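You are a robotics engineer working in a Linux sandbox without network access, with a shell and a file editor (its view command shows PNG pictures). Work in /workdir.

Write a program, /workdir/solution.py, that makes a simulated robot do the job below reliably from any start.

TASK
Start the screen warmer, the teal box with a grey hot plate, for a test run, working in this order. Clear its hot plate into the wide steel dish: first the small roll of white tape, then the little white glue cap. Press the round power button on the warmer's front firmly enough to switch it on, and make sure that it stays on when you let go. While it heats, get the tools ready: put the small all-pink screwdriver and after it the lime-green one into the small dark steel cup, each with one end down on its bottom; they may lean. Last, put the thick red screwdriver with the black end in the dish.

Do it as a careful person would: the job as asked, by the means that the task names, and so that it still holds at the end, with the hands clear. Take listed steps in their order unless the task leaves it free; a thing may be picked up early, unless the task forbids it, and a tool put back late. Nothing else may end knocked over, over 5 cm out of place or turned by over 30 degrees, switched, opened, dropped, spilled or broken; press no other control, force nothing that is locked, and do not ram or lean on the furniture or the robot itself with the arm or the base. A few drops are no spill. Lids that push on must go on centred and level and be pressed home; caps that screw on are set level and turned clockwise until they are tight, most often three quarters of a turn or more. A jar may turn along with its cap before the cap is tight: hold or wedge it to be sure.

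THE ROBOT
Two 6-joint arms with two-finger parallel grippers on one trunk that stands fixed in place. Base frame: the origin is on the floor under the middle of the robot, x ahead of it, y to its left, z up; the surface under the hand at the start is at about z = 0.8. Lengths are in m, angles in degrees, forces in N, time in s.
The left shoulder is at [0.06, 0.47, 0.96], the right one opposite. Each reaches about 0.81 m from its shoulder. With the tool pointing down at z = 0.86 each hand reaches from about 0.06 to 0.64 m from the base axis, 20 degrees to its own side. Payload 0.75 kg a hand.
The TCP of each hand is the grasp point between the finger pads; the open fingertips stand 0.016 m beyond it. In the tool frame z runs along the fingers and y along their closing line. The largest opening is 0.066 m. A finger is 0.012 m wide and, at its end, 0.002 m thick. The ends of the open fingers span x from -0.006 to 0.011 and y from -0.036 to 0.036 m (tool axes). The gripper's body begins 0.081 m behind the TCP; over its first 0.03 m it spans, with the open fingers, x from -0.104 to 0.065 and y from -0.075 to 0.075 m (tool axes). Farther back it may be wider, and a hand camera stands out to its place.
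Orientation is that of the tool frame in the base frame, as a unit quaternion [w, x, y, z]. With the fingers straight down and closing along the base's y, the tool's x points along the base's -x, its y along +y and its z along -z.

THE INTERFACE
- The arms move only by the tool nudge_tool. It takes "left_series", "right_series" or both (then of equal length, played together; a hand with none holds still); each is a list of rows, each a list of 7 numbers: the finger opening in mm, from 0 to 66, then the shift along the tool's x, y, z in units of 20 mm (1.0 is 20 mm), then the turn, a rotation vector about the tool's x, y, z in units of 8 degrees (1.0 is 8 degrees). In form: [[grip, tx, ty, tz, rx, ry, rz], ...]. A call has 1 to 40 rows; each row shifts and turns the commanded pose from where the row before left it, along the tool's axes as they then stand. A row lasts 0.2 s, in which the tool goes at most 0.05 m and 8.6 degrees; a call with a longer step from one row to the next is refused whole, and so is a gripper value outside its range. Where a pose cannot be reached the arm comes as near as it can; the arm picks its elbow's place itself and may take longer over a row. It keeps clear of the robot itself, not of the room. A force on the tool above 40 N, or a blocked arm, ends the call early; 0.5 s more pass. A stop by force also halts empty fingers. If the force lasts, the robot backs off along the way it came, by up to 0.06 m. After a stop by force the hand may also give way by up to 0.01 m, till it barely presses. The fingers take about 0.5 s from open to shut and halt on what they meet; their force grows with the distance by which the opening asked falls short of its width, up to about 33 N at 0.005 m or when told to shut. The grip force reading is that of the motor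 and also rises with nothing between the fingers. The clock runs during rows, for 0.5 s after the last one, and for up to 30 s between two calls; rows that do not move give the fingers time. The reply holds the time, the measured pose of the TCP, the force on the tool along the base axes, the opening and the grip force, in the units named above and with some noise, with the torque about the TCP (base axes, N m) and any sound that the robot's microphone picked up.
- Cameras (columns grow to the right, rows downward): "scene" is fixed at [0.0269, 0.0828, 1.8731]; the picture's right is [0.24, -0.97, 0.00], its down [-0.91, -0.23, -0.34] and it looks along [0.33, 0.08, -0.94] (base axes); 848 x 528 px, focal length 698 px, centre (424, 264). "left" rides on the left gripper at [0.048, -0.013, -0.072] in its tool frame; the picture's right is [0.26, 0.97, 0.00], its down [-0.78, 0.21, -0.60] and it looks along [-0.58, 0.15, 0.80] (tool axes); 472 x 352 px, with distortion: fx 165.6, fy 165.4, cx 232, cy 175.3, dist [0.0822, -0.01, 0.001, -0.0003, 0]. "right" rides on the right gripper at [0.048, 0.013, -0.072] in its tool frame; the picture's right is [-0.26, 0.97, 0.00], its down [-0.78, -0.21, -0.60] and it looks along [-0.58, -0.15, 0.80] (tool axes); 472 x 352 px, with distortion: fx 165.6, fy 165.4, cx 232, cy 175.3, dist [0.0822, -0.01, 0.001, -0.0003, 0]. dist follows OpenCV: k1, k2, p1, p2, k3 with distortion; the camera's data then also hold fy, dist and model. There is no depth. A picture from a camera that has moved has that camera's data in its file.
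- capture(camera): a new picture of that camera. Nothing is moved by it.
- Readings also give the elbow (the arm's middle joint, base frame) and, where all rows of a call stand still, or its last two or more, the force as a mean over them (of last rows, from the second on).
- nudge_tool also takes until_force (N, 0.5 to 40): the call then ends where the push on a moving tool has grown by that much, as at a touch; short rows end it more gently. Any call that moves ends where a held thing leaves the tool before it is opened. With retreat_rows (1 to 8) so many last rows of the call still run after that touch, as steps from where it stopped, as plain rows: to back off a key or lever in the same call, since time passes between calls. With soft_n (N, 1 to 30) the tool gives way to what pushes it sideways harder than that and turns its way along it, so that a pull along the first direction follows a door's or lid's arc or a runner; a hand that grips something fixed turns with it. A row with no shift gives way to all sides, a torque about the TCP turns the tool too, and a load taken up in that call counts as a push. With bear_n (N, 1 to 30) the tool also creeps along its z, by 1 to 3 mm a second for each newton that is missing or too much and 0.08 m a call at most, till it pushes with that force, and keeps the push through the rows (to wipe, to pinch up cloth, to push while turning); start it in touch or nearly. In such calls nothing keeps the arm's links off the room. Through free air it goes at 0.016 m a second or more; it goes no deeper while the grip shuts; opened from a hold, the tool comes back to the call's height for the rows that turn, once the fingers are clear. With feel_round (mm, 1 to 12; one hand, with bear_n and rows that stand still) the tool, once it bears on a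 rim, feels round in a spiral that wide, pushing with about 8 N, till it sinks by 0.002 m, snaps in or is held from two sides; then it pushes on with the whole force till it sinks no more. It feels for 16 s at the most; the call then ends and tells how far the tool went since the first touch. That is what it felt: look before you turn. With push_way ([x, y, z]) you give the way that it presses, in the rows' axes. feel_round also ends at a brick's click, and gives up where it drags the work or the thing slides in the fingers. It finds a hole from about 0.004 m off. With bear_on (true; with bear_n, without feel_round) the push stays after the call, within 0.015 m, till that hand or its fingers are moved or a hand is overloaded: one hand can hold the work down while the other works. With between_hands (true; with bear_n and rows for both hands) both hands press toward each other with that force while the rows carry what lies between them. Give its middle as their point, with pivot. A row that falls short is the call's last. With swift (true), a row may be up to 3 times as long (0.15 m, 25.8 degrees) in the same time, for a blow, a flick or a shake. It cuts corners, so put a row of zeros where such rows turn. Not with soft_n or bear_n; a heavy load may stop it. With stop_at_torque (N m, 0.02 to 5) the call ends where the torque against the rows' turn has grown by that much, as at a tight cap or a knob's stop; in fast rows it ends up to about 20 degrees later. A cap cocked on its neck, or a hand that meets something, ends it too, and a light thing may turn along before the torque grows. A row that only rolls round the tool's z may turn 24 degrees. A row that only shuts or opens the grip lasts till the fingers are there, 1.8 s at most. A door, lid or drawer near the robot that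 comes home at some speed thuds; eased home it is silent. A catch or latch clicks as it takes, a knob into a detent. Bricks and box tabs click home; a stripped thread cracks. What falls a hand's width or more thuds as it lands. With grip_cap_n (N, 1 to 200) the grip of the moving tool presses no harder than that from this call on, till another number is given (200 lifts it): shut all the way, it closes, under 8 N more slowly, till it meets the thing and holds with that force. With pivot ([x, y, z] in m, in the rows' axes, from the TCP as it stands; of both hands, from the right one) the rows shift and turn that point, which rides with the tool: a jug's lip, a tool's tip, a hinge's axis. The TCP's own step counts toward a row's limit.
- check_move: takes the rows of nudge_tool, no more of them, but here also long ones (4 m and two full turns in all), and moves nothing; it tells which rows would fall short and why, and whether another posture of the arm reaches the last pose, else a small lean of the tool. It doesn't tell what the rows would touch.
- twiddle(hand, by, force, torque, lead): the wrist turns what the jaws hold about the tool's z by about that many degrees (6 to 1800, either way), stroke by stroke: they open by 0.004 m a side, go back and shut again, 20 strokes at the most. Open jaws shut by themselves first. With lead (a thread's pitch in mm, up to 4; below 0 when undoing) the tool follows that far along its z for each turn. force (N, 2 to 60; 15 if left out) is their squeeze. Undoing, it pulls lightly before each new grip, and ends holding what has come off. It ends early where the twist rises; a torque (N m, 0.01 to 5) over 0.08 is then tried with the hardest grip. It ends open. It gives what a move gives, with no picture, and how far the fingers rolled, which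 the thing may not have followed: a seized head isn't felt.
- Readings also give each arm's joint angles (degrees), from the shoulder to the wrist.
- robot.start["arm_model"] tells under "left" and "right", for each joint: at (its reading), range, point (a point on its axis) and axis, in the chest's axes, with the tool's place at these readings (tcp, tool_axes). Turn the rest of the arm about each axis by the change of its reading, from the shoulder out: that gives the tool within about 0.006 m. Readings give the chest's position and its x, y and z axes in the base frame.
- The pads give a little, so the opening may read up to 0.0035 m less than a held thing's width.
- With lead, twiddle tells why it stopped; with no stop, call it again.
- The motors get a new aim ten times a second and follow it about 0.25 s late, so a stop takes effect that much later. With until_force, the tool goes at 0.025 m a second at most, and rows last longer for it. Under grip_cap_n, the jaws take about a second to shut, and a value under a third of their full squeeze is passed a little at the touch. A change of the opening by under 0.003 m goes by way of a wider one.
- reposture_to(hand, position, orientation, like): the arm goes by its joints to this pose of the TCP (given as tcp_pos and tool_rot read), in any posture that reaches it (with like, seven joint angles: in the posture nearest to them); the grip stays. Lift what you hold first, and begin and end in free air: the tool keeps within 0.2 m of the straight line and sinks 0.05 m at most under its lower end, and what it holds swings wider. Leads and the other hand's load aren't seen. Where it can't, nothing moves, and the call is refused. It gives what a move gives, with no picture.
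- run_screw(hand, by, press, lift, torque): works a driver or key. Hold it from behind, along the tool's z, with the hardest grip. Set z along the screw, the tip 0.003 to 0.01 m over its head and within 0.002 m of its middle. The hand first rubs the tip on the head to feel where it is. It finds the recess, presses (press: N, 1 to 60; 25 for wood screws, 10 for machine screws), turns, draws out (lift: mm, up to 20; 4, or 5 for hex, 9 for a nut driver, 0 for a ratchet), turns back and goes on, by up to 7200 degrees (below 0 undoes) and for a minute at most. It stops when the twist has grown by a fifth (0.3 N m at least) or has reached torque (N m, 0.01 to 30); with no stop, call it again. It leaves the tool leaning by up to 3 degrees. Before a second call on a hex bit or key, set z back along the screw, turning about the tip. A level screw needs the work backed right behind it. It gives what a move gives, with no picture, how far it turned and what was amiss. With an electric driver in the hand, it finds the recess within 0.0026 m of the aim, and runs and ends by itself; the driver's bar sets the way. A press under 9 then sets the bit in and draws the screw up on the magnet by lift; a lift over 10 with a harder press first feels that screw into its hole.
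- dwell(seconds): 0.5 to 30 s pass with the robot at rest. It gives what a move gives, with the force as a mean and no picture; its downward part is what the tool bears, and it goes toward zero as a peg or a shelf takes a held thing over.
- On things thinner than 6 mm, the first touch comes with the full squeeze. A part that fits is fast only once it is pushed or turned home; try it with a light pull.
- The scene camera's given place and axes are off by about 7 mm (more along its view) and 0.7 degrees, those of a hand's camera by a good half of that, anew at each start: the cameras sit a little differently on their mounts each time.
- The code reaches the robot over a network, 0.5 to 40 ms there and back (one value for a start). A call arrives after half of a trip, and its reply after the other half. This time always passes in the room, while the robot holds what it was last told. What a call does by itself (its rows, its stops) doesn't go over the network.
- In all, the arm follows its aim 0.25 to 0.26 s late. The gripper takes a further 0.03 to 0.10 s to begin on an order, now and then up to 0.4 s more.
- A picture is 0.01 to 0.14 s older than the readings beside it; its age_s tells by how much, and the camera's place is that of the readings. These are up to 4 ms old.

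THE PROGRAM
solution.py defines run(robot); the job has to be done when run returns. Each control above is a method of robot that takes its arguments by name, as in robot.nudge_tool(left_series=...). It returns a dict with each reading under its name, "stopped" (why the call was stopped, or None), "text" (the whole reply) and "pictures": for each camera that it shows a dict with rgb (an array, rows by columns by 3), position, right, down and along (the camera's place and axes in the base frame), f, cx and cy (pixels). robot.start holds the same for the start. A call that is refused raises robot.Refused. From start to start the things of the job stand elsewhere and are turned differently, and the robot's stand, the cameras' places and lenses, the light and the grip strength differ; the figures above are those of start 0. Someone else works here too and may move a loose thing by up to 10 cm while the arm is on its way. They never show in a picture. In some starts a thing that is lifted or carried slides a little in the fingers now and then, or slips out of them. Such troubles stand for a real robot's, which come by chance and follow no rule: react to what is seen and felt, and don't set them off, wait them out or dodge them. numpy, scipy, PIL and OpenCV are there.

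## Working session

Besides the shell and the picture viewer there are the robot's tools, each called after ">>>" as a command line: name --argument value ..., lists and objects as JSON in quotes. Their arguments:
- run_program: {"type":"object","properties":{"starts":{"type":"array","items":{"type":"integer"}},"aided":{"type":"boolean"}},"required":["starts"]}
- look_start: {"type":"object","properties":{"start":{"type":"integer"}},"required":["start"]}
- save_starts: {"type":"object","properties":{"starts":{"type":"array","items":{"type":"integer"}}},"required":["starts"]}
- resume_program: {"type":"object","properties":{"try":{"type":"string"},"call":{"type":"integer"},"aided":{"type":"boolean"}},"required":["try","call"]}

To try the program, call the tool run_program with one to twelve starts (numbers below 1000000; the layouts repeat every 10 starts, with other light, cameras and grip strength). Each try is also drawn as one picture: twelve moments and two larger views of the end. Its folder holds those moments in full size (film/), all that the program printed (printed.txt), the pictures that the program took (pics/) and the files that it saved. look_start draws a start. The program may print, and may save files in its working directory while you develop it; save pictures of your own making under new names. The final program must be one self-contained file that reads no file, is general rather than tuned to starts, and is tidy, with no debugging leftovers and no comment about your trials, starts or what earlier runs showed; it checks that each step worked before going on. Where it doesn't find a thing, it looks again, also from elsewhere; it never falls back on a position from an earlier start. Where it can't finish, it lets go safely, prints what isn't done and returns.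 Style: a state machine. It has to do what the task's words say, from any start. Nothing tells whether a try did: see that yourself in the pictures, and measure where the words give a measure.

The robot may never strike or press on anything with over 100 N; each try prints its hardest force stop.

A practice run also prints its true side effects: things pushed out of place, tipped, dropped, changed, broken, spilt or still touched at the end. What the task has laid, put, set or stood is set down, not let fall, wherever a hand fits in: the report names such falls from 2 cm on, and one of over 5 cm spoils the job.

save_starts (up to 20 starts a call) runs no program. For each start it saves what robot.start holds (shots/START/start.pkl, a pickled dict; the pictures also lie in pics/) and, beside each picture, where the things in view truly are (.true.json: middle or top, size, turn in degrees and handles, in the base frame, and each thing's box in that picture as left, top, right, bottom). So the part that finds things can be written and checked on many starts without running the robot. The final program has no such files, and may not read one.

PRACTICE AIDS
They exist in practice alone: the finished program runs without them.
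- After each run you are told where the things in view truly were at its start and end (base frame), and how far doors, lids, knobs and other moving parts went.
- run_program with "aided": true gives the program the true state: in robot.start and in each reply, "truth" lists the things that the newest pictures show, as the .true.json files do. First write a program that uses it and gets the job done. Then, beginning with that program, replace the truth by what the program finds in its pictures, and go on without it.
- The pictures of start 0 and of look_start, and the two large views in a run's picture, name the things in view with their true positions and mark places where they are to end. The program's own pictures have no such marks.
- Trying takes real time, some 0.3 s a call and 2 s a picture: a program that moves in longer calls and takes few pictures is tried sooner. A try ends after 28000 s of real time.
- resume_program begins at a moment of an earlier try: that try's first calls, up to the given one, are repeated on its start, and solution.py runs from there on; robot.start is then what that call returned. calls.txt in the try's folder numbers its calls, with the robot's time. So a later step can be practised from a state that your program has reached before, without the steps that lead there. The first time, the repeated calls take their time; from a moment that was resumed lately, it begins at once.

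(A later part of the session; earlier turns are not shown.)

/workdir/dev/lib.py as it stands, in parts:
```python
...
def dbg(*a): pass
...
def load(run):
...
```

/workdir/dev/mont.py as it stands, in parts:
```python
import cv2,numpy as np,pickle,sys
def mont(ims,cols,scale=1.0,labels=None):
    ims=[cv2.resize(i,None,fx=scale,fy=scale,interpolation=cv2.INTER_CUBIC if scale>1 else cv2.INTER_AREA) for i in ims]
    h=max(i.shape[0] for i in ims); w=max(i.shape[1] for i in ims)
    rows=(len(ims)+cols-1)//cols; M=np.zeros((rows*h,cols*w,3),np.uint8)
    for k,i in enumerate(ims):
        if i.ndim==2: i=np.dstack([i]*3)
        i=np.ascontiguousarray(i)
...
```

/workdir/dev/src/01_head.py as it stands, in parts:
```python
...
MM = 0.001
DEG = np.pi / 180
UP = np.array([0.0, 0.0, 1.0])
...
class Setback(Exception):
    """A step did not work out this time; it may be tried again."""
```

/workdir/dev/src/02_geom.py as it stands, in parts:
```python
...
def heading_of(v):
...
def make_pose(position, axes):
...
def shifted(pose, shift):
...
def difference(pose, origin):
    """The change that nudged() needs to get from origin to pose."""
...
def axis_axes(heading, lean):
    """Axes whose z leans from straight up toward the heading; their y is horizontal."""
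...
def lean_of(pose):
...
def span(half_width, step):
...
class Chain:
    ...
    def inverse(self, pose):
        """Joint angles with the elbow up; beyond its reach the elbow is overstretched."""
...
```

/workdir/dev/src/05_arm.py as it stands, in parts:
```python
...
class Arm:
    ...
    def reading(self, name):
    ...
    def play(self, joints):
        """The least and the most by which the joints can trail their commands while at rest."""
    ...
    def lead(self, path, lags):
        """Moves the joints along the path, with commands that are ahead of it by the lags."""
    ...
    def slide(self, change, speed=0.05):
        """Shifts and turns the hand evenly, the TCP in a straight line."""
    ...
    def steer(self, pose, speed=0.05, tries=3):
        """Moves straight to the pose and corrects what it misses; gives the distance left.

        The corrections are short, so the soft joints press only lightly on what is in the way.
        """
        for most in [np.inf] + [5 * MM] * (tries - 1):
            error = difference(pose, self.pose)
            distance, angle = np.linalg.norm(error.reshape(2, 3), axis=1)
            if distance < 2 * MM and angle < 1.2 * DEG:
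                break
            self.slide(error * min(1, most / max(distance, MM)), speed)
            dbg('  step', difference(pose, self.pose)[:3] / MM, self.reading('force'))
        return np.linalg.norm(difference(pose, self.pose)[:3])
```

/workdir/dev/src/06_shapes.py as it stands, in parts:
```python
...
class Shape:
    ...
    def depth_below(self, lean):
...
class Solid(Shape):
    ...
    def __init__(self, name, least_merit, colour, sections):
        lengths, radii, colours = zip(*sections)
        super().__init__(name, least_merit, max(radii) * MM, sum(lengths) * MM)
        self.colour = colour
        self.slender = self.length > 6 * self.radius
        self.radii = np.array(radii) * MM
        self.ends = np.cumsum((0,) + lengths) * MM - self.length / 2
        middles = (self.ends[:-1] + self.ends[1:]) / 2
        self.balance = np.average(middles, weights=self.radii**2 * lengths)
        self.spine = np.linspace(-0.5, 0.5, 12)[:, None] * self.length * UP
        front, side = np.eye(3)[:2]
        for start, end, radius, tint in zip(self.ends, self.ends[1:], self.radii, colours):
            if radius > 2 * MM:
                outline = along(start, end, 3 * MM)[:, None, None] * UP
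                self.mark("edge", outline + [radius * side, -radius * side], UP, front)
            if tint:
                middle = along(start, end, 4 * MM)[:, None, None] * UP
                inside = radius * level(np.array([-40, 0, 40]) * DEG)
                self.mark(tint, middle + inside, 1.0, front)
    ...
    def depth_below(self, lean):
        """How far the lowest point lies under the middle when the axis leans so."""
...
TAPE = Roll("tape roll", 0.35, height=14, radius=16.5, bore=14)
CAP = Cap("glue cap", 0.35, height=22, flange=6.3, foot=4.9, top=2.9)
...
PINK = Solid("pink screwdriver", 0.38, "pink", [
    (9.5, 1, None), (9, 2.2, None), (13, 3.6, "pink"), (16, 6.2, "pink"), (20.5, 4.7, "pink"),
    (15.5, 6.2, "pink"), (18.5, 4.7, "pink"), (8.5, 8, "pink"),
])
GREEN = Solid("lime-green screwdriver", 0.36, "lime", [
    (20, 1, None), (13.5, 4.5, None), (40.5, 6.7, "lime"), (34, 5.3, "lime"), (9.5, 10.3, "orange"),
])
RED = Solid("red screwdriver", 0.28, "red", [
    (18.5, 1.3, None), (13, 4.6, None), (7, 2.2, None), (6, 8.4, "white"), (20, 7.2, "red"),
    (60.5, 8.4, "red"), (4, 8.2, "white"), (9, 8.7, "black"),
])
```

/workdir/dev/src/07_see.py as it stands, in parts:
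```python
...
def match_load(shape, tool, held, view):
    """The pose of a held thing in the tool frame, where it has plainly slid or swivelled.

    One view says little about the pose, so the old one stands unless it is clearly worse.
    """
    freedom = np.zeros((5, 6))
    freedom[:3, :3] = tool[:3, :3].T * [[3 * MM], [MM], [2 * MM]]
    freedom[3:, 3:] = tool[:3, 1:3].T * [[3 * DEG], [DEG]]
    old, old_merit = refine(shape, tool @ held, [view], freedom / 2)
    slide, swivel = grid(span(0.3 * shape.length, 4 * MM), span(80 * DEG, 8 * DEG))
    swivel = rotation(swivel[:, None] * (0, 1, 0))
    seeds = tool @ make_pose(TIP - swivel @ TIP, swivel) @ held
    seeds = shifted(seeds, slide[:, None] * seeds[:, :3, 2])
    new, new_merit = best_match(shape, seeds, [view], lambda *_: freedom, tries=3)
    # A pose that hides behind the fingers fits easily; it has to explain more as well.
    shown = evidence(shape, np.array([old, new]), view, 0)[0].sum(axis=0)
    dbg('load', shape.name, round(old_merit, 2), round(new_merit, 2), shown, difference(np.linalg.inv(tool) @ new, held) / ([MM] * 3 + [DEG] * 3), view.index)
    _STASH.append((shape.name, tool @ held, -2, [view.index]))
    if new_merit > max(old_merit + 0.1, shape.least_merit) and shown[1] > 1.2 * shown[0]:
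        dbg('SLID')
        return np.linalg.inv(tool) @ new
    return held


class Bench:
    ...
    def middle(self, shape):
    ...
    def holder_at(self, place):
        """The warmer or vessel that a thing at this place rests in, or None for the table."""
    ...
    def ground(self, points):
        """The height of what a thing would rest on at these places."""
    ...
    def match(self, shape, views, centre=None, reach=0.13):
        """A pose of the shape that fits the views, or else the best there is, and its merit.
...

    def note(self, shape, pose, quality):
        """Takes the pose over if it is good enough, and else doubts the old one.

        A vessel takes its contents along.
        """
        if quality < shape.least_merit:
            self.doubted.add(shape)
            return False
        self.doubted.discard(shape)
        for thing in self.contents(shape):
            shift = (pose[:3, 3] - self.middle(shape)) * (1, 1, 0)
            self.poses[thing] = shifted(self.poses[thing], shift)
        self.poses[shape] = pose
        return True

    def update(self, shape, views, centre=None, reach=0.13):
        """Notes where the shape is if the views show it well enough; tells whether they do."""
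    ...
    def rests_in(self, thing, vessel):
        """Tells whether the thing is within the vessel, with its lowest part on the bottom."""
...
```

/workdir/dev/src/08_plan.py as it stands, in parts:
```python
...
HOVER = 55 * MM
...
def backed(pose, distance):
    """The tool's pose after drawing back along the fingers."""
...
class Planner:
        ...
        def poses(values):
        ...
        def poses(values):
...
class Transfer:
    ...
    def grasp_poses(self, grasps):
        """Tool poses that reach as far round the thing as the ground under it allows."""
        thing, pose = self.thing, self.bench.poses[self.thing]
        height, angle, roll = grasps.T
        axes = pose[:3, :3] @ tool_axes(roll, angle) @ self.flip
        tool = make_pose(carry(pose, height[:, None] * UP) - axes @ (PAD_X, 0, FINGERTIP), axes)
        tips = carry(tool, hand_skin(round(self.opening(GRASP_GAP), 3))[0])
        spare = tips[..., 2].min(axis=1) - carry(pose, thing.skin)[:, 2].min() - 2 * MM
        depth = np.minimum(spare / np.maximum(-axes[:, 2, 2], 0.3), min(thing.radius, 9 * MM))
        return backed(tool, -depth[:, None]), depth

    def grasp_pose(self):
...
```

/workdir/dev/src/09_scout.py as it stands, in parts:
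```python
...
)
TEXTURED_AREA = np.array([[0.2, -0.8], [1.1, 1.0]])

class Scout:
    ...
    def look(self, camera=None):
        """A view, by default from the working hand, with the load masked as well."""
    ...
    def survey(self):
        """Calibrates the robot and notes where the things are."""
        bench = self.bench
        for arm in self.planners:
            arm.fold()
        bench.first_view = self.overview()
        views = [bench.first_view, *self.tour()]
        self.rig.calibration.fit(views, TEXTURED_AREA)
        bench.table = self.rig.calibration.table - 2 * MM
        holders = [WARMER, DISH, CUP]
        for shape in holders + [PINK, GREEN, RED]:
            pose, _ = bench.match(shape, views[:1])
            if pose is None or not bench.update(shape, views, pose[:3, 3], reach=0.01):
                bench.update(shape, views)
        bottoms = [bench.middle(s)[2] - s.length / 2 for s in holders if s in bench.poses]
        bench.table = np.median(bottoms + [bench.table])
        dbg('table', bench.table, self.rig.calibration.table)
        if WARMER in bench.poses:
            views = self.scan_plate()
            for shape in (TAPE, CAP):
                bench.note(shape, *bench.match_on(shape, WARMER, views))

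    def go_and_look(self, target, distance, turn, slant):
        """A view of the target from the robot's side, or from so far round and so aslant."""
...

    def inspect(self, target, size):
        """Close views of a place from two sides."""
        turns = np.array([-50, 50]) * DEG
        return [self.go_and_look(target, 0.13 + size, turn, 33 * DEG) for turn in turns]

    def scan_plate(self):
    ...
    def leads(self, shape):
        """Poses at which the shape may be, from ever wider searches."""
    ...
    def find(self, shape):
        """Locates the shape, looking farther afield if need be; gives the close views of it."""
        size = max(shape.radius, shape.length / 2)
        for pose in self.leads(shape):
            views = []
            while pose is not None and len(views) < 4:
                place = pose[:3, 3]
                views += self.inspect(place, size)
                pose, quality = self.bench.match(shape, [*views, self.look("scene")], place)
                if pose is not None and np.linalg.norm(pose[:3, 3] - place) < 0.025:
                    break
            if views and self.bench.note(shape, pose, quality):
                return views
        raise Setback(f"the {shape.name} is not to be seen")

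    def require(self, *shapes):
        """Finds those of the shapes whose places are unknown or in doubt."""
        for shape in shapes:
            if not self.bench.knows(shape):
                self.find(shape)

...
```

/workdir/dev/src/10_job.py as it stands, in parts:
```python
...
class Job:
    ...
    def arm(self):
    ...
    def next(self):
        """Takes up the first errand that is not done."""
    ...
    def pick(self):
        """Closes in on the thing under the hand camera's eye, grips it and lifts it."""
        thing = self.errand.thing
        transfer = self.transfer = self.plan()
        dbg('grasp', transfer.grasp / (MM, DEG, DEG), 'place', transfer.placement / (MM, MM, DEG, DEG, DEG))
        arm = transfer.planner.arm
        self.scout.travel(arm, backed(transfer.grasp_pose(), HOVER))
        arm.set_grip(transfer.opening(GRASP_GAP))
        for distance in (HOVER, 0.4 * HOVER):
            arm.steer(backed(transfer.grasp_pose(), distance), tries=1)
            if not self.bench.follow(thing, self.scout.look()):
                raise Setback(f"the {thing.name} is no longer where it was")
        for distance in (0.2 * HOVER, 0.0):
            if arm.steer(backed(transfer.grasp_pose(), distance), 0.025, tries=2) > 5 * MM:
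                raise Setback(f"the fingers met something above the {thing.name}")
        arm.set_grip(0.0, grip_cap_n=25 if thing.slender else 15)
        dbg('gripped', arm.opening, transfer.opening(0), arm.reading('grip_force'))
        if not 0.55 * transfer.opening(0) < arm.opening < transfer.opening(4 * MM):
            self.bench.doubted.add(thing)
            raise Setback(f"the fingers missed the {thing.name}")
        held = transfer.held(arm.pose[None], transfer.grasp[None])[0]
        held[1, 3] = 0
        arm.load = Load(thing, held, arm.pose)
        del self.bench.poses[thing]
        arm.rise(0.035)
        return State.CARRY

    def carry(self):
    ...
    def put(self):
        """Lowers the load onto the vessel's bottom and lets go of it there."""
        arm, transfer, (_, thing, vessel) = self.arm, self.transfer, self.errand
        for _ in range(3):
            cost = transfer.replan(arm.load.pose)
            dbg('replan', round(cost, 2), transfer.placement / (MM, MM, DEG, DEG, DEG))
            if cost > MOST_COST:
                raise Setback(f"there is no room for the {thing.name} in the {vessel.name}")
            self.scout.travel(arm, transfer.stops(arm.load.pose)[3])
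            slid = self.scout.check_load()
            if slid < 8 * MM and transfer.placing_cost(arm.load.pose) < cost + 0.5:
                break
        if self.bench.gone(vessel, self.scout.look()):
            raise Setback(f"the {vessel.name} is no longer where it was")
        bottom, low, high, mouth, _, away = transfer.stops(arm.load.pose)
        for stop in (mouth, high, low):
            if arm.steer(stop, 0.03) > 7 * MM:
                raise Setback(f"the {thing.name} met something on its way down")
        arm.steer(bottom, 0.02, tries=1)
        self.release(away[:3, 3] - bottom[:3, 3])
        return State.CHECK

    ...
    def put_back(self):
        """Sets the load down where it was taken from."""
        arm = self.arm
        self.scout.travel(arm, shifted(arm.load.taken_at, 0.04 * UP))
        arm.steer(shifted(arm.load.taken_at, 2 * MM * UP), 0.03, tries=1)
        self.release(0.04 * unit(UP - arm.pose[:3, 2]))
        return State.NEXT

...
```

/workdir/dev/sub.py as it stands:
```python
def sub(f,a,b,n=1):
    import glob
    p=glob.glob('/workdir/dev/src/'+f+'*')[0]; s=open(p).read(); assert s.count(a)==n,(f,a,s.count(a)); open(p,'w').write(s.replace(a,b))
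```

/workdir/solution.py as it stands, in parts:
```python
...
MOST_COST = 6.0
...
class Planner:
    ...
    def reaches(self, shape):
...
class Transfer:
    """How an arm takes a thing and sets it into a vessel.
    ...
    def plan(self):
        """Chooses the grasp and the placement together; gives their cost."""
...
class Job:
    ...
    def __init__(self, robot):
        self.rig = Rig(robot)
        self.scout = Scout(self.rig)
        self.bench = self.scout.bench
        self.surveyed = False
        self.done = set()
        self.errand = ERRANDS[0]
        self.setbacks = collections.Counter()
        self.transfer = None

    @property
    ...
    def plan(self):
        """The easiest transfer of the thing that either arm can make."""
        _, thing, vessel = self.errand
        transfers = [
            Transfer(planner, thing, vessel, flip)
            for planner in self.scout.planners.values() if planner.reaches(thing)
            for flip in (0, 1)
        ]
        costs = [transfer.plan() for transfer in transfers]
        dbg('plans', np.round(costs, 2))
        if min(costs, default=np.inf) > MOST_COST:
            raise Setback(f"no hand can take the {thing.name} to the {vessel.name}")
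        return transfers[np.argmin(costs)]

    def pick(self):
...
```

```bash
cd /workdir && cat dev/rec.py dev/sum.sh dev/show.sh dev/lib.py dev/replay.py; ls; ls dev
```

```text
# ---- development only
import pickle as _pickle, time as _time, traceback as _tb, builtins as _bi
_DBG=open('dbg.txt','w'); _STASH=[]; _CLOCK=[0,0]
def dbg(*a):
    with np.printoptions(suppress=True,precision=4,linewidth=220): _bi.print(f'[{_CLOCK[0]} {_CLOCK[1]:.0f}s]',*a,file=_DBG,flush=True)
def dbg_match(shape,holder,matches,views):
    pose,q=max(matches,key=lambda m:m[1]); _STASH.append((shape.name,pose,q,[v.index for v in views]))
    dbg('match',shape.name,'on',holder and holder.name,round(q,2),None if pose is None else (pose[:3,3],pose[:3,2].round(2)),[v.index for v in views][-4:])
class _Rec:
    def __init__(s,r): s.r=r; s.start=r.start; s.Refused=r.Refused; s.calls=[]
    def __getattr__(s,n):
        def f(**k):
            out=getattr(s.r,n)(**k); _CLOCK[0]+=1; _CLOCK[1]=out.get('clock',_CLOCK[1])
            s.calls.append((n,k,{a:b for a,b in out.items() if a!='pictures'}))
            if out['stopped']: dbg('STOPPED',n,out['stopped'])
            extra=[l for l in out['text'].split('\n') if 'sound' in l or 'heard' in l or 'micro' in l]
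            if extra: dbg('SOUND',extra)
            return out
        return f
_VIEWS=[]
_look=Rig.look
def _look2(self,camera,*a,**k):
    v=_look(self,camera,*a,**k)
    _VIEWS.append(dict(call=_CLOCK[0],cam=camera,view=v,readings={a:b for a,b in self.readings.items() if a not in('pictures','text','arm_model')},cal=self.calibration.values.copy()))
    v.index=len(_VIEWS)-1
    return v
Rig.look=_look2
_run=run
def run(robot):
    r=_Rec(robot); t=_time.process_time()
    try: _run(r)
    except BaseException:
        dbg(_tb.format_exc()); raise
    finally:
        dbg('cpu',_time.process_time()-t)
        vs=[]
        for x in _VIEWS:
            d={k:v for k,v in x['view'].__dict__.items() if k in('camera','rgb','read_pose','pose','focal','centre','distortion','joints','index')}
            d['clear']=np.packbits(x['view'].clear>0.5); vs.append(dict(x,view=d))
        _pickle.dump(dict(start={k:v for k,v in robot.start.items() if k!='pictures'},calls=r.calls,views=vs,stash=_STASH),open('log.pkl','wb'))
#!/bin/bash
# usage: sum.sh RUNPREFIX ; one line of key numbers per start
for d in /workdir/runs/$1*; do python3 - $d <<'P'
import sys,re
d=sys.argv[1]; L=open(d+'/dbg.txt').read().split('\n'); o={}
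for l in L:
    m=re.match(r'\[(\d+) \d+s\] (load|follow|in place|replan|plans|button|gone\?)\s*(.*)',l)
    if not m: continue
    k,r=m.group(2),m.group(3)
    if k=='plans': v=min(map(float,re.findall(r'[\d.]+',r))); n=''
    else:
        n=re.match(r'[a-z\- ]*',r).group(0).strip(); v=float(re.search(r'-?\d+\.\d+',r).group(0)); n={'steel dish':'dish','steel cup':'cup'}.get(n,n[:4])
    o.setdefault(k,{}).setdefault(n,[]).append(v)
print(d.split('/')[-1],[l for l in L if 'cpu' in l])
for k in o:
    print('  ',k,*( [f'{n}:{min(v):.2f}' for n,v in o[k].items()] if k not in('plans','replan') else [f'{x:.1f}' for x in o[k]['']]))
print('  ',*[l[:110] for l in L if 'SETBACK' in l or 'SLID' in l or 'Traceback' in l],sep='\n    ')
P
done
#!/bin/bash
# usage: show.sh run [from_call [to_call]]
f=$(ls /workdir/runs/$1*/dbg.txt | head -1)
awk -v a=${2:-40} -v b=${3:-99999} '{n=substr($1,2)+0} n>=a && n<=b' $f | sed -e 's/array(//g; s/  */ /g; s/\[ /[/g; s/ \]/]/g; s/; the commanded pose.*//; s/nudge_tool stopped//' -e 's/\(\.[0-9][0-9][0-9]\)[0-9]*/\1/g' | grep -v -E "${4:-XXXX}" | cut -c1-170
import glob,pickle,sys,json
sys.path.insert(0,'/workdir/dev')
from mont import mont,wr
for f in sorted(glob.glob('/workdir/dev/src/*.py')): exec(compile(open(f).read(),f,'exec'))
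np.set_printoptions(suppress=True,precision=4,linewidth=200)
def dbg(*a): pass
dbg_match=dbg; _STASH=[]; _VIEWS=[]
def load(run):
    d=pickle.load(open(glob.glob(f'/workdir/runs/{run}*/log.pkl'.replace('/*/','/'))[0],'rb')); vs=[]
    for x in d['views']:
        v=View.__new__(View); v.__dict__.update(x['view']); h,w=v.rgb.shape[:2]
        v.clear=np.unpackbits(v.clear)[:h*w].reshape(h,w).astype(np.float32); v.readings=x['readings']; v.call=x['call']; v.cal=x['cal']; vs.append(v)
    class Rb: start=d['start']
    rig=Rig(Rb); rig.calibration.values=vs[-1].cal.copy() if vs else 0
    for v in vs: v.pose=rig.calibration.camera_pose(v)
    return d,vs,rig
def shown(v,gamma=0.8):
    im=(255*(v.rgb/255.)**gamma).astype(np.uint8); e=cv2.morphologyEx((v.clear>0.5).astype(np.uint8),cv2.MORPH_GRADIENT,np.ones((2,2)))>0; im[e]=(255,0,255); return im
def dots(im,v,P,col=(0,255,0),s=1):
    for u in v.project(np.reshape(P,(-1,3))):
        if u[0]>-500: cv2.circle(im,(int(round((u[0]+.5)*s-.5)),int(round((u[1]+.5)*s-.5))),1,col,-1)
    return im
def plane(v,o,a,b,w,h,res,tick=10,gamma=0.7):
    u,t=np.meshgrid(np.arange(-w/2,w/2,res),np.arange(-h/2,h/2,res)); P=np.array(o)+u[...,None]*np.array(a)+t[...,None]*np.array(b)
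    uv=v.project(P).astype(np.float32); im=cv2.remap(v.rgb,uv[...,0],uv[...,1],cv2.INTER_CUBIC)
    im=(255*(im/255.)**gamma).astype(np.uint8)
    if tick:
      for i in range(-20,21):
        for j in range(-20,21):
            cv2.circle(im,(int(round((w/2+i*tick/1000)/res)),int(round((h/2+j*tick/1000)/res))),2 if i==0 or j==0 else 1,(0,255,255) if i and j else (255,255,0),-1)
    return im
def handpose(rig,v,side):
    rig.readings=v.readings; return rig.arms[side].pose
exec(open('/workdir/dev/lib.py').read())
exec(open('/workdir/dev/pt.py').read())
SH={s.name:s for s in (WARMER,DISH,CUP,TAPE,CAP,PINK,GREEN,RED)}
def bench_at(d,vs,last_view):
    B=Bench(); B.first_view=vs[0]; B.table=0.8
    for name,pose,q,idx in d['stash']:
        if idx and max(idx)>last_view: break
        if name in SH and pose is not None and (q>=SH[name].least_merit or q==-1): B.poses[SH[name]]=pose
    return B
def report(T):
    P=T.planner; tools,depth=T.grasp_poses(T.grasp[None]); held=T.held(tools,T.grasp[None]); st=T.place_stops(T.placement[None],held)[0]
    def o(p): return f'tilt {180-lean_of(p)/DEG:.0f} zhead {heading_of(p[:3,2])/DEG:.0f} xhead {heading_of(-p[:3,0])/DEG:.0f} yslope {np.arcsin(p[2,1])/DEG:.0f} m {P.chain.margin(P.chain.inverse(p))/DEG:.0f} bend {P.chain.bend(P.chain.inverse(p))/DEG:.0f}'
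    print('   grasp s',round((T.grasp[0]+T.thing.length/2)*1e3),'ang',round(T.grasp[1]/DEG),'depth',(depth*1e3).round(1),o(tools[0]),'room',(P.room(tools,T.opening(GRASP_GAP),T.thing)*1e3).round())
    print('   place',(T.placement*[1e3,1e3,57.3,57.3,57.3]).round(),o(st[0]),'room',(P.room(st,T.opening(RELEASE_GAP),T.thing)*1e3).round(),'m',round((P.chain.margin(P.chain.inverse(st))/DEG).min()),end='')
    pl=T.placed(T.placement[None])[0,0]; sk=carry(pl,T.thing.skin)
    print('   wall',round(T.bench.distance(sk,[T.vessel])*1e3),'others',round(T.bench.distance(sk,P.others(T.thing,T.vessel))*1e3),'placing',T.placing_cost(held[0]).round(2))
    return pl
__pycache__
dev
pics
runs
shots
solution.py
start0
view
base.py
build.sh
e1.py
e2.py
e3.py
e4.py
evalcal.py
fitplay.py
fric.py
inhand.py
lag.py
lib.py
meas.py
mont.py
plot.py
pt.py
rec.py
replay.py
sfm.pkl
sfm.py
sfm1.py
sfm2.pkl
sfm2.py
sfm3.py
sfm4.py
show.sh
slides.py
src
sub.py
sum.sh
t1.py
t2.py
t3.py
t4.py
t5.py
tab.py
tplan.py
truth.py
```

```bash
cd /workdir && ls runs | tail -30; grep -n -E "SETBACK|=====" runs/014_start30/dbg.txt | head -60 | cut -c1-140
```

```text
003_start2
003_start3
004_start4
005_start5
006_start0
007_start0
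007_start1
008_start0
008_start1
009_start0
009_start1
009_start2
010_start2
010_start3
010_start4
010_start5
011_start2
012_start2
012_start4
013_start13
013_start6
013_start7
013_start8
013_start9
014_start21
014_start26
014_start28
014_start30
014_start47
014_start55
1:[0 0s] ===== SURVEY tape roll
53:[44 115s] ===== NEXT tape roll
59:[45 115s] ===== FIND tape roll
80:[63 156s] ===== PICK tape roll
91:[75 183s] ===== CARRY tape roll
96:[79 190s] ===== PUT tape roll
105:[89 210s] ===== CHECK tape roll
114:[97 229s] ===== NEXT tape roll
120:[98 229s] ===== FIND glue cap
127:[103 242s] ===== PICK glue cap
137:[114 268s] ===== CARRY glue cap
141:[117 273s] ===== PUT glue cap
153:[131 297s] ===== CHECK glue cap
165:[139 316s] ===== NEXT glue cap
170:[140 316s] ===== PRESS power button
186:[158 356s] ===== NEXT power button
193:[159 356s] ===== FIND pink screwdriver
201:[165 371s] ===== PICK pink screwdriver
212:[177 399s] ===== CARRY pink screwdriver
217:[181 404s] ===== PUT pink screwdriver
228:[194 428s] ===== CHECK pink screwdriver
237:[201 442s] ===== NEXT pink screwdriver
243:[202 442s] ===== FIND lime-green screwdriver
250:[209 468s] ===== PICK lime-green screwdriver
262:[220 505s] SETBACK the fingers met something above the lime-green screwdriver
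263:[220 505s] ===== RECOVER lime-green screwdriver
264:[225 512s] ===== NEXT lime-green screwdriver
268:[226 512s] ===== FIND lime-green screwdriver
275:[233 522s] ===== PICK lime-green screwdriver
285:[242 548s] SETBACK the fingers met something above the lime-green screwdriver
286:[242 548s] ===== RECOVER lime-green screwdriver
287:[247 554s] ===== NEXT lime-green screwdriver
291:[248 554s] ===== FIND lime-green screwdriver
298:[255 565s] ===== PICK lime-green screwdriver
309:[265 590s] SETBACK the fingers met something above the lime-green screwdriver
310:[265 590s] ===== RECOVER lime-green screwdriver
311:[270 597s] ===== NEXT lime-green screwdriver
315:[271 597s] ===== FIND lime-green screwdriver
322:[278 607s] ===== PICK lime-green screwdriver
333:[288 633s] SETBACK the fingers met something above the lime-green screwdriver
334:[288 633s] ===== RECOVER lime-green screwdriver
335:[293 640s] ===== NEXT lime-green screwdriver
339:[294 640s] ===== FIND lime-green screwdriver
346:[301 650s] ===== PICK lime-green screwdriver
356:[310 676s] SETBACK the fingers met something above the lime-green screwdriver
357:[310 676s] ===== RECOVER lime-green screwdriver
358:[315 683s] ===== NEXT lime-green screwdriver
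362:[316 683s] ===== FIND lime-green screwdriver
369:[323 693s] ===== PICK lime-green screwdriver
380:[333 718s] SETBACK the fingers met something above the lime-green screwdriver
381:[333 718s] ===== RECOVER lime-green screwdriver
382:[338 725s] ===== NEXT lime-green screwdriver
386:[339 725s] ===== FIND lime-green screwdriver
393:[346 736s] ===== PICK lime-green screwdriver
403:[355 761s] SETBACK the fingers met something above the lime-green screwdriver
404:[355 761s] ===== RECOVER lime-green screwdriver
405:[360 768s] ===== NEXT lime-green screwdriver
406:[360 768s] ===== FINISH lime-green screwdriver
```

```bash
cd /workdir && dev/show.sh 014_start30 202 243 'gone'; grep table runs/014_start*/dbg.txt | cut -c1-120
```

```text
[202 442s] ===== FIND lime-green screwdriver
[202 442s] viewpoint right 0.41 [0.319 0.151 0.925] [0.441 0.467 -0.766]
[204 456s] moved right [0.319 0.151 0.925] [0.791 -0.806 0.067 0.080 -0.149 -0.058]
[205 456s] viewpoint right 0.18 [0.369 0.136 0.919] [0.156 0.623 -0.766]
[207 468s] moved right [0.369 0.136 0.919] [0.931 1.098 2.608 0.703 0.013 0.257]
[209 468s] match lime-green screwdriver on None 0.56 ([0.380, 0.236, 0.802]), [-0.8 , -0.6 , 0.07])) [73, 74, 75]
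[209 468s] in place lime-green screwdriver 0.59 [0.503 -0.385 -4.255]
[209 468s] ===== PICK lime-green screwdriver
[209 468s] plans [0.72 0.8]
[209 468s] grasp [16.602 53.604 -0.104] place [-16.248 4.042 40.771 22.973 3.660]
[210 484s] moved right [0.161 -0.687 1.08] [-7.824 -2.533 -1.754 0.118 2.493 -0.645]
[211 493s] moved left [0.337 0.204 0.854] [1.234 1.496 -1.121 -0.280 0.677 1.182]
[214 498s] step [0.407 0.836 0.201] [-8.3 13.3 1.4]
[215 498s] follow lime-green screwdriver 0.72 [0.702 1.282 0.451] 76
[216 500s] step [-0.327 0.381 -0.791] [0.9 -4.8 6.3]
[217 500s] follow lime-green screwdriver 0.71 [-0.252 -0.401 -0.114] 77
[218 502s] step [-0.354 0.370 0.152] [0. -4.8 6.4]
[219 504s] step [2.559 2.887 -6.119] [-6.9 -6.1 20.3]
[220 505s] step [2.265 3.194 -6.121] [-20.5 8.4 25.6]
[220 505s] SETBACK the fingers met something above the lime-green screwdriver
[220 505s] ===== RECOVER lime-green screwdriver
[225 512s] ===== NEXT lime-green screwdriver
[226 512s] ===== FIND lime-green screwdriver
[226 512s] viewpoint left 0.01 [0.376 0.267 0.910] [-0.050 -0.347 -0.936]
[227 516s] moved left [0.376 0.267 0.910] [0.086 1.036 -0.43 -0.210 0.182 -0.100]
[230 518s] viewpoint left 0.01 [0.352 0.227 0.910] [0.351 0.007 -0.936]
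[231 522s] moved left [0.352 0.227 0.910] [-1.096 -1.090 -0.347 -0.279 -0.002 -0.134]
[233 522s] match lime-green screwdriver on None 0.57 ([0.381 , 0.238, 0.805]), [-0.79, -0.61, -0.01])) [79, 80, 81]
[233 522s] in place lime-green screwdriver 0.6 [0.341 -0.625 0.378]
[233 522s] ===== PICK lime-green screwdriver
[233 522s] plans [0.72 0.79]
[233 522s] grasp [16.365 62.564 -0.066] place [-15.894 5.307 36.638 22.952 -5.087]
[234 536s] moved left [0.345 0.210 0.860] [-0.523 0.221 -1.504 0.157 0.051 0.156]
[237 541s] follow lime-green screwdriver 0.7 [-0.975 0.285 -0.186] 82
[238 543s] step [0.293 0.569 -1.494] [1.7 -4.6 6.]
[239 543s] follow lime-green screwdriver 0.71 [0.440 0.274 0.071] 83
[240 545s] step [-0.334 -0.979 0.593] [1.5 -4.1 6.5]
[241 547s] step [2.701 0.799 -5.699] [-16.4 11.1 19.1]
[242 548s] step [1.902 1.165 -5.403] [-20.7 10.8 27.]
[242 548s] SETBACK the fingers met something above the lime-green screwdriver
[242 548s] ===== RECOVER lime-green screwdriver
runs/014_start21/dbg.txt:[36 82s] table 0.7989869081075871 0.8003250549393149
runs/014_start26/dbg.txt:[36 80s] table 0.8011712057228189 0.8027871655486717
runs/014_start28/dbg.txt:[36 81s] table 0.7988831918906552 0.8008094000429568
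runs/014_start30/dbg.txt:[36 80s] table 0.7980347420512297 0.8008794397995243
runs/014_start47/dbg.txt:[36 82s] table 0.796352766125374 0.7986496742434295
runs/014_start55/dbg.txt:[36 81s] table 0.7985577270053381 0.8008325607511103
```

```bash
cd /workdir && cp -r dev/src dev/src_014 && python3 - <<'P'
exec(open('dev/sub.py').read())
# natural lean
sub('06','''        self.spine = np.linspace(-0.5, 0.5, 12)[:, None] * self.length * UP
''','''        leans = 90 * DEG + span(10 * DEG, 0.25 * DEG)
        self.lying = leans[np.argmin(self.depth_below(leans) + self.balance * np.cos(leans))]
        self.spine = np.linspace(-0.5, 0.5, 12)[:, None] * self.length * UP
''')
sub('07','''    def note(self, shape, pose, quality):
''','''    def settled(self, thing, pose):
        """The pose made to rest on the ground, whose height is better known than the thing's."""
        place = pose[:3, 3].copy()
        lean = thing.lying if thing.slender or lean_of(pose) > 45 * DEG else 0.0
        place[2] = self.ground(place[None])[0] + thing.depth_below(lean)
        if isinstance(self.holder_at(place), Vessel) or pose[2, 3] > place[2] + 6 * MM:
            return pose
        return make_pose(place, axis_axes(heading_of(pose[:3, 2]), lean))

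    def note(self, shape, pose, quality):
''')
sub('07','''        self.poses[shape] = pose
        return True
''','''        self.poses[shape] = self.settled(shape, pose) if isinstance(shape, Solid) else pose
        return True
''')
sub('07','new_merit > max(old_merit + 0.1, shape.least_merit)','new_merit > max(old_merit + 0.12, 0.42)')
sub('08','''carry(pose, thing.skin)[:, 2].min() - 2 * MM''','''carry(pose, thing.skin)[:, 2].min() - 2.5 * MM''')
sub('05','''        return np.linalg.norm(difference(pose, self.pose)[:3])
''','''        return np.linalg.norm(difference(pose, self.pose)[:3])

    def touch_down(self, pose):
        """Comes down to the pose, or eases off where it is held up; gives the height left."""
        self.slide(difference(pose, self.pose), 0.02)
        height = self.pose[2, 3] - pose[2, 3]
        dbg('  touch', difference(pose, self.pose)[:3] / MM, self.reading('force'))
        if height > 1.5 * MM:
            joints = self.chain.inverse(shifted(self.pose, height * UP))
            self.lead(joints[None], [np.mean(self.play(joints), axis=0)])
            dbg('  eased', difference(pose, self.pose)[:3] / MM, self.reading('force'))
        return height
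''')
sub('10','''        for distance in (0.2 * HOVER, 0.0):
            if arm.steer(backed(transfer.grasp_pose(), distance), 0.025, tries=2) > 5 * MM:
                raise Setback(f"the fingers met something above the {thing.name}")
''','''        grasp = transfer.grasp_pose()
        if arm.steer(backed(grasp, 0.2 * HOVER), 0.025) > 5 * MM or arm.touch_down(grasp) > 7 * MM:
            raise Setback(f"the fingers met something above the {thing.name}")
''')
sub('10','''        arm.steer(bottom, 0.02, tries=1)
''','''        arm.touch_down(bottom)
''')
sub('10','''        arm.steer(shifted(arm.load.taken_at, 2 * MM * UP), 0.03, tries=1)
''','''        arm.touch_down(shifted(arm.load.taken_at, MM * UP))
''')
# looks from other sides
sub('09','''TEXTURED_AREA =''','''# Pairs of directions, in degrees from the robot's own, from which a place is looked at.
SIGHTS = ((-50, 50), (-100, 5), (-5, 100))
TEXTURED_AREA =''')
sub('09','''    def inspect(self, target, size):
        """Close views of a place from two sides."""
        turns = np.array([-50, 50]) * DEG
        return [self.go_and_look(target, 0.13 + size, turn, 33 * DEG) for turn in turns]
''','''    def inspect(self, target, shape, turns):
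        """Close views from several sides of a place where the shape may be."""
        distance = 0.13 + max(shape.radius, shape.length / 2)
        return [self.go_and_look(target, distance, turn * DEG, 33 * DEG) for turn in turns]
''')
sub('09','''        size = max(shape.radius, shape.length / 2)
        for pose in self.leads(shape):
            views = []
            while pose is not None and len(views) < 4:
                place = pose[:3, 3]
                views += self.inspect(place, size)
                pose, quality = self.bench.match(shape, [*views, self.look("scene")], place)
                if pose is not None and np.linalg.norm(pose[:3, 3] - place) < 0.025:
                    break
''','''        sights = itertools.cycle(SIGHTS)
        for pose in self.leads(shape):
            views = []
            while pose is not None and len(views) < 4:
                place = pose[:3, 3]
                views += self.inspect(place, shape, next(sights))
                pose, quality = self.bench.match(shape, [*views, self.look("scene")], place)
                if quality >= shape.least_merit and np.linalg.norm(pose[:3, 3] - place) < 0.025:
                    break
''')
sub('09','''    def require(self, *shapes):
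''','''    def take_stock(self, vessel, things):
        """Those of the things that are seen to rest in the vessel, from one side or another."""
        bench, views, missing = self.bench, self.find(vessel), set(things)
        place = bench.middle(vessel)
        for turns in ((), *SIGHTS[1:]):
            views += self.inspect(place, vessel, turns) if missing else []
            for thing in [thing for thing in things if thing in missing]:
                seen = bench.update(thing, views, place, vessel.radius)
                dbg('CHECK', thing.name, seen, seen and bench.rests_in(thing, vessel))
                if seen and bench.rests_in(thing, vessel):
                    missing.remove(thing)
        return set(things) - missing

    def require(self, *shapes):
''')
sub('10','''        bench = self.bench
        views = self.scout.find(vessel)
        for errand in expected:
            seen = bench.update(errand.thing, views, bench.middle(vessel), vessel.radius)
            dbg('CHECK', errand.thing.name, seen, bench.rests_in(errand.thing, vessel))
            if seen and bench.rests_in(errand.thing, vessel):
                self.done.add(errand)
            else:
                self.done.discard(errand)
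''','''        seen = self.scout.take_stock(vessel, [errand.thing for errand in expected])
        self.done -= set(expected)
        self.done |= {errand for errand in expected if errand.thing in seen}
''')
P
python3 - <<'P'
exec(open('/workdir/dev/lib.py').read())
for s in (TAPE,CAP,PINK,GREEN,RED): print(s.name, s.lying/DEG, s.depth_below(s.lying)/MM, s.depth_below(0.)/MM, s.balance/MM)
P
```

```text
tape roll 90.0 16.5 7.0 0.0
glue cap 90.0 6.300000000000001 11.0 0.0
pink screwdriver 88.5 6.819577937160442 55.25 13.867726601618795
lime-green screwdriver 87.25 7.9252155511188045 58.75 16.299992514115793
red screwdriver 89.75 8.533000971238943 69.0 18.18691408211629
```

```bash
cd /workdir && python3 - <<'P'
import pickle,glob,numpy as np
for f in sorted(glob.glob('runs/01[034]*/log.pkl')):
    d=pickle.load(open(f,'rb')); o={}
    for n,p,q,idx in d['stash']:
        if p is not None and q>0.35: o.setdefault(n,[]).append(p[2,3])
    w=o['screen warmer'][-1]+.042
    t=[z-.007 for z in o['tape roll'] if z>.87]; c=[z-.011 for z in o['glue cap'] if z>.87]
    print(f[5:17],'plate %.1f'%((w-.884)*1e3),'tape',np.round((np.array(t)-.884)*1e3,1),'cap',np.round((np.array(c)-.884)*1e3,1))
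P
grep -h -A1 -E "step" runs/014*/dbg.txt | grep -B1 gripped | cut -c1-100 | grep -v '^--' | paste - - | head -40
```

```text
010_start2/l plate 1.1 tape [  1.4   1.6   1.7   1.7  35.3 -18.1] cap [0.4 0.7 1.2 1.2 1.2]
010_start3/l plate 0.4 tape [ 1.1  1.1  1.1  1.1 34.2] cap [1.3 1.5 1.5 1.5]
010_start4/l plate 0.4 tape [  0.4   0.3   0.3   0.3  35.3 -15.4] cap [0.6 0.2 0.1 0.1]
010_start5/l plate 0.8 tape [  1.3   0.9   0.8   0.8 -16. ] cap [ -0.5   0.5   0.3   0.3 -13.7]
013_start13/ plate 1.6 tape [  0.9   0.5   0.4   0.4  34.9 -20.4] cap [0.8 0.8 0.7 0.7]
013_start6/l plate 0.8 tape [  0.    0.3   0.3   0.3  34.1 -16.3] cap [-0.8  0.1  0.2  0.2]
013_start7/l plate 1.7 tape [  2.6   2.9   2.9   2.9  34.8 -19.9] cap [1.1 2.  1.9 1.9]
013_start8/l plate -0.5 tape [ -0.1  -0.5  -0.6  -0.6  33.2 -15.2] cap [-0.6 -0.9 -0.9 -0.9]
013_start9/l plate -2.3 tape [-2.5 -3.7 -3.7 -3.7 31.9] cap [-3.1 -3.1 -3.  -3. ]
014_start21/ plate 1.0 tape [1.6 0.9 1.  0.7] cap [0.4 1.2 0.4 0.6]
014_start26/ plate 2.5 tape [2.1 1.2 0.3 0.9] cap [0.9 0.7 0.1 0.3]
014_start28/ plate -0.7 tape [-0.4 -2.6 -2.4 -2.3] cap [-2.  -1.4 -2.6 -2.5]
014_start30/ plate -1.8 tape [-2.3 -2.8 -2.4 -2.4] cap [-2.8 -3.1 -2.5 -2.5]
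014_start47/ plate -3.4 tape [-2.3 -1.7 -1.6 -1.5] cap [-3.2 -2.1 -2.9 -3. ]
014_start55/ plate -1.7 tape [-1.  -1.2 -1.2 -1.1] cap [-1.3 -0.6 -1.5 -1.1]
[59 154s]   step [-0.531   0.1917 -0.3415] [13.5 10.4 -2.3]	[61 157s] gripped 0.0319 0.033 12.6
[98 241s]   step [-0.1465 -0.0125 -0.3563] [ 0.6 -1.6  6.6]	[100 244s] gripped 0.0115 0.0126 13.3
[187 410s]   step [-0.3632 -1.0186 -4.1821] [ 8.1  7.1 14.1]	[189 413s] gripped 0.0106 0.012400000000000001 23.0
[236 530s]   step [-0.2066  0.6562 -3.4902] [-11.8  11.5  12.2]	[238 533s] gripped 0.0115 0.0134 22.7
[279 615s]   step [ 1.0974 -0.177  -0.3118] [-10.9   8.5   6.6]	[281 618s] gripped 0.0132 0.016800000000000002 21.8
[317 687s]   step [ 0.07    1.9315 -2.5711] [-15.8   9.9  12.4]	[319 690s] gripped 0.0132 0.016800000000000002 21.6
[59 149s]   step [ 0.2594 -0.411   0.7567] [ 3.2 -1.9  6. ]	[61 152s] gripped 0.0318 0.033 12.7
[101 237s]   step [ 0.3184 -0.3633 -1.0393] [18.6  3.9 -3.3]	[103 241s] gripped 0.0125 0.0126 16.2
[161 367s]   step [ 0.5496  0.1352 -1.2819] [5.5 3.9 5.8]	[163 369s] gripped 0.0106 0.012400000000000001 23.5
[230 520s]   step [ 2.231   0.449  -1.9194] [-13.3   1.3  18.7]	[232 523s] gripped 0.0091 0.0134 23.3
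[280 615s]   step [-0.0485  0.6492 -0.7187] [-10.5   7.8   5.1]	[282 618s] gripped 0.0133 0.016800000000000002 22.0
[58 149s]   step [-0.5386 -0.2041 -1.0059] [ 3.1 -2.3  6.2]	[60 152s] gripped 0.0317 0.033 12.4
[97 235s]   step [-1.2631  0.5396 -0.9755] [13.9 -0.4 -2.4]	[99 238s] gripped 0.0 0.0126 1.2
[126 297s]   step [ 0.6809 -0.0256 -0.9859] [0.3 4.7 5.6]	[128 300s] gripped 0.0122 0.0126 11.8
[185 431s]   step [ 0.1511 -0.5297 -2.404 ] [-19.2 -10.1   7. ]	[187 433s] gripped 0.0104 0.012400000000000001 23.4
[234 548s]   step [ 0.0267  2.5771 -3.3415] [-5.3 -8.4 19.9]	[236 551s] gripped 0.0094 0.0134 22.1
[276 637s]   step [ 0.4065  0.1216 -0.6245] [ 3.6 -1.4  9. ]	[278 640s] gripped 0.0133 0.016800000000000002 21.2
[72 178s]   step [-0.1066  0.1771 -0.5089] [6.7 6.7 6.4]	[74 181s] gripped 0.032 0.033 12.2
[111 264s]   step [0.5668 0.5318 0.1865] [18.9 -0.3 -4.6]	[113 266s] gripped 0.0117 0.0126 13.8
[174 394s]   step [-0.9364 -1.1972 -2.0245] [ 8.6  5.  11. ]	[176 397s] gripped 0.0105 0.012400000000000001 23.3
[58 153s]   step [ 0.0405  0.1819 -0.5301] [15.1 10.2 -3.3]	[60 156s] gripped 0.0316 0.033 12.9
[98 242s]   step [-0.1874  0.8133 -0.0587] [-10.7  -1.5   3.4]	[100 245s] gripped 0.0116 0.0126 14.0
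[161 376s]   step [-0.8482 -0.3325 -1.7559] [12.1  7.1 13.1]	[163 379s] gripped 0.0106 0.012400000000000001 22.4
[207 496s]   step [ 2.3003  2.1525 -3.051 ] [-13.9  -5.   24.5]	[209 498s] gripped 0.0113 0.0134 23.3
[264 608s]   step [1.22   0.0742 0.2836] [-8.5  7.2  7.4]	[266 611s] gripped 0.0132 0.016800000000000002 21.2
[59 149s]   step [-0.1323 -1.0257  0.1821] [ 4.4 -1.6  6. ]	[61 151s] gripped 0.0316 0.033 13.5
[103 236s]   step [ 0.1289 -0.0622  0.593 ] [13.8 -2.1 -3.9]	[105 239s] gripped 0.0122 0.0126 14.3
[168 364s]   step [-1.0157 -0.321  -3.2048] [15.  10.9  7.7]	[170 367s] gripped 0.0106 0.012400000000000001 24.3
[216 468s]   step [ 1.3123  1.6808 -4.2807] [-23.3  16.9  23.9]	[218 470s] gripped 0.0112 0.0134 23.4
[254 546s]   step [-0.8333  0.4003 -1.2257] [-12.3   8.2   7. ]	[256 548s] gripped 0.0133 0.016800000000000002 23.1
```

```bash
cd /workdir && python3 - <<'P'
exec(open('dev/sub.py').read())
sub('10','''        """The easiest transfer of the thing that either arm can make."""
        _, thing, vessel = self.errand
        transfers = [
            Transfer(planner, thing, vessel, flip)
            for planner in self.scout.planners.values() if planner.reaches(thing)
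            for flip in (0, 1)
        ]
        costs = [transfer.plan() for transfer in transfers]
        dbg('plans', np.round(costs, 2))
        if min(costs, default=np.inf) > MOST_COST:
            raise Setback(f"no hand can take the {thing.name} to the {vessel.name}")
        return transfers[np.argmin(costs)]
''','''        """The easiest transfer that either arm can make; a way not yet tried is preferred."""
        _, thing, vessel = self.errand
        transfers = {
            (thing, planner, flip): Transfer(planner, thing, vessel, flip)
            for planner in self.scout.planners.values() if planner.reaches(thing)
            for flip in (0, 1)
        }
        costs = {way: transfer.plan() for way, transfer in transfers.items()}
        dbg('plans', np.round(list(costs.values()), 2))
        ways = [way for way, cost in costs.items() if cost < MOST_COST]
        if not ways:
            raise Setback(f"no hand can take the {thing.name} to the {vessel.name}")
        way = min(ways, key=lambda way: costs[way] + 0.2 * self.tried[way] ** 2)
        self.tried[way] += 1
        return transfers[way]
''')
sub('10','''        self.setbacks = collections.Counter()
''','''        self.setbacks = collections.Counter()
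        self.tried = collections.Counter()
''')
P
cat > dev/build.sh <<'E'
#!/bin/bash
# usage: build.sh final | build.sh dev [experiment.py]
cd /workdir
if [ "$1" = final ]; then cat dev/src/*.py | grep -v -E '^\s*(dbg\(|dbg_match\(|_STASH\.)' > solution.py
else cat dev/src/*.py $2 dev/rec.py > solution.py; fi
python3 -m py_compile solution.py && wc -l solution.py
E
dev/build.sh dev
```

```text
2314 solution.py
```

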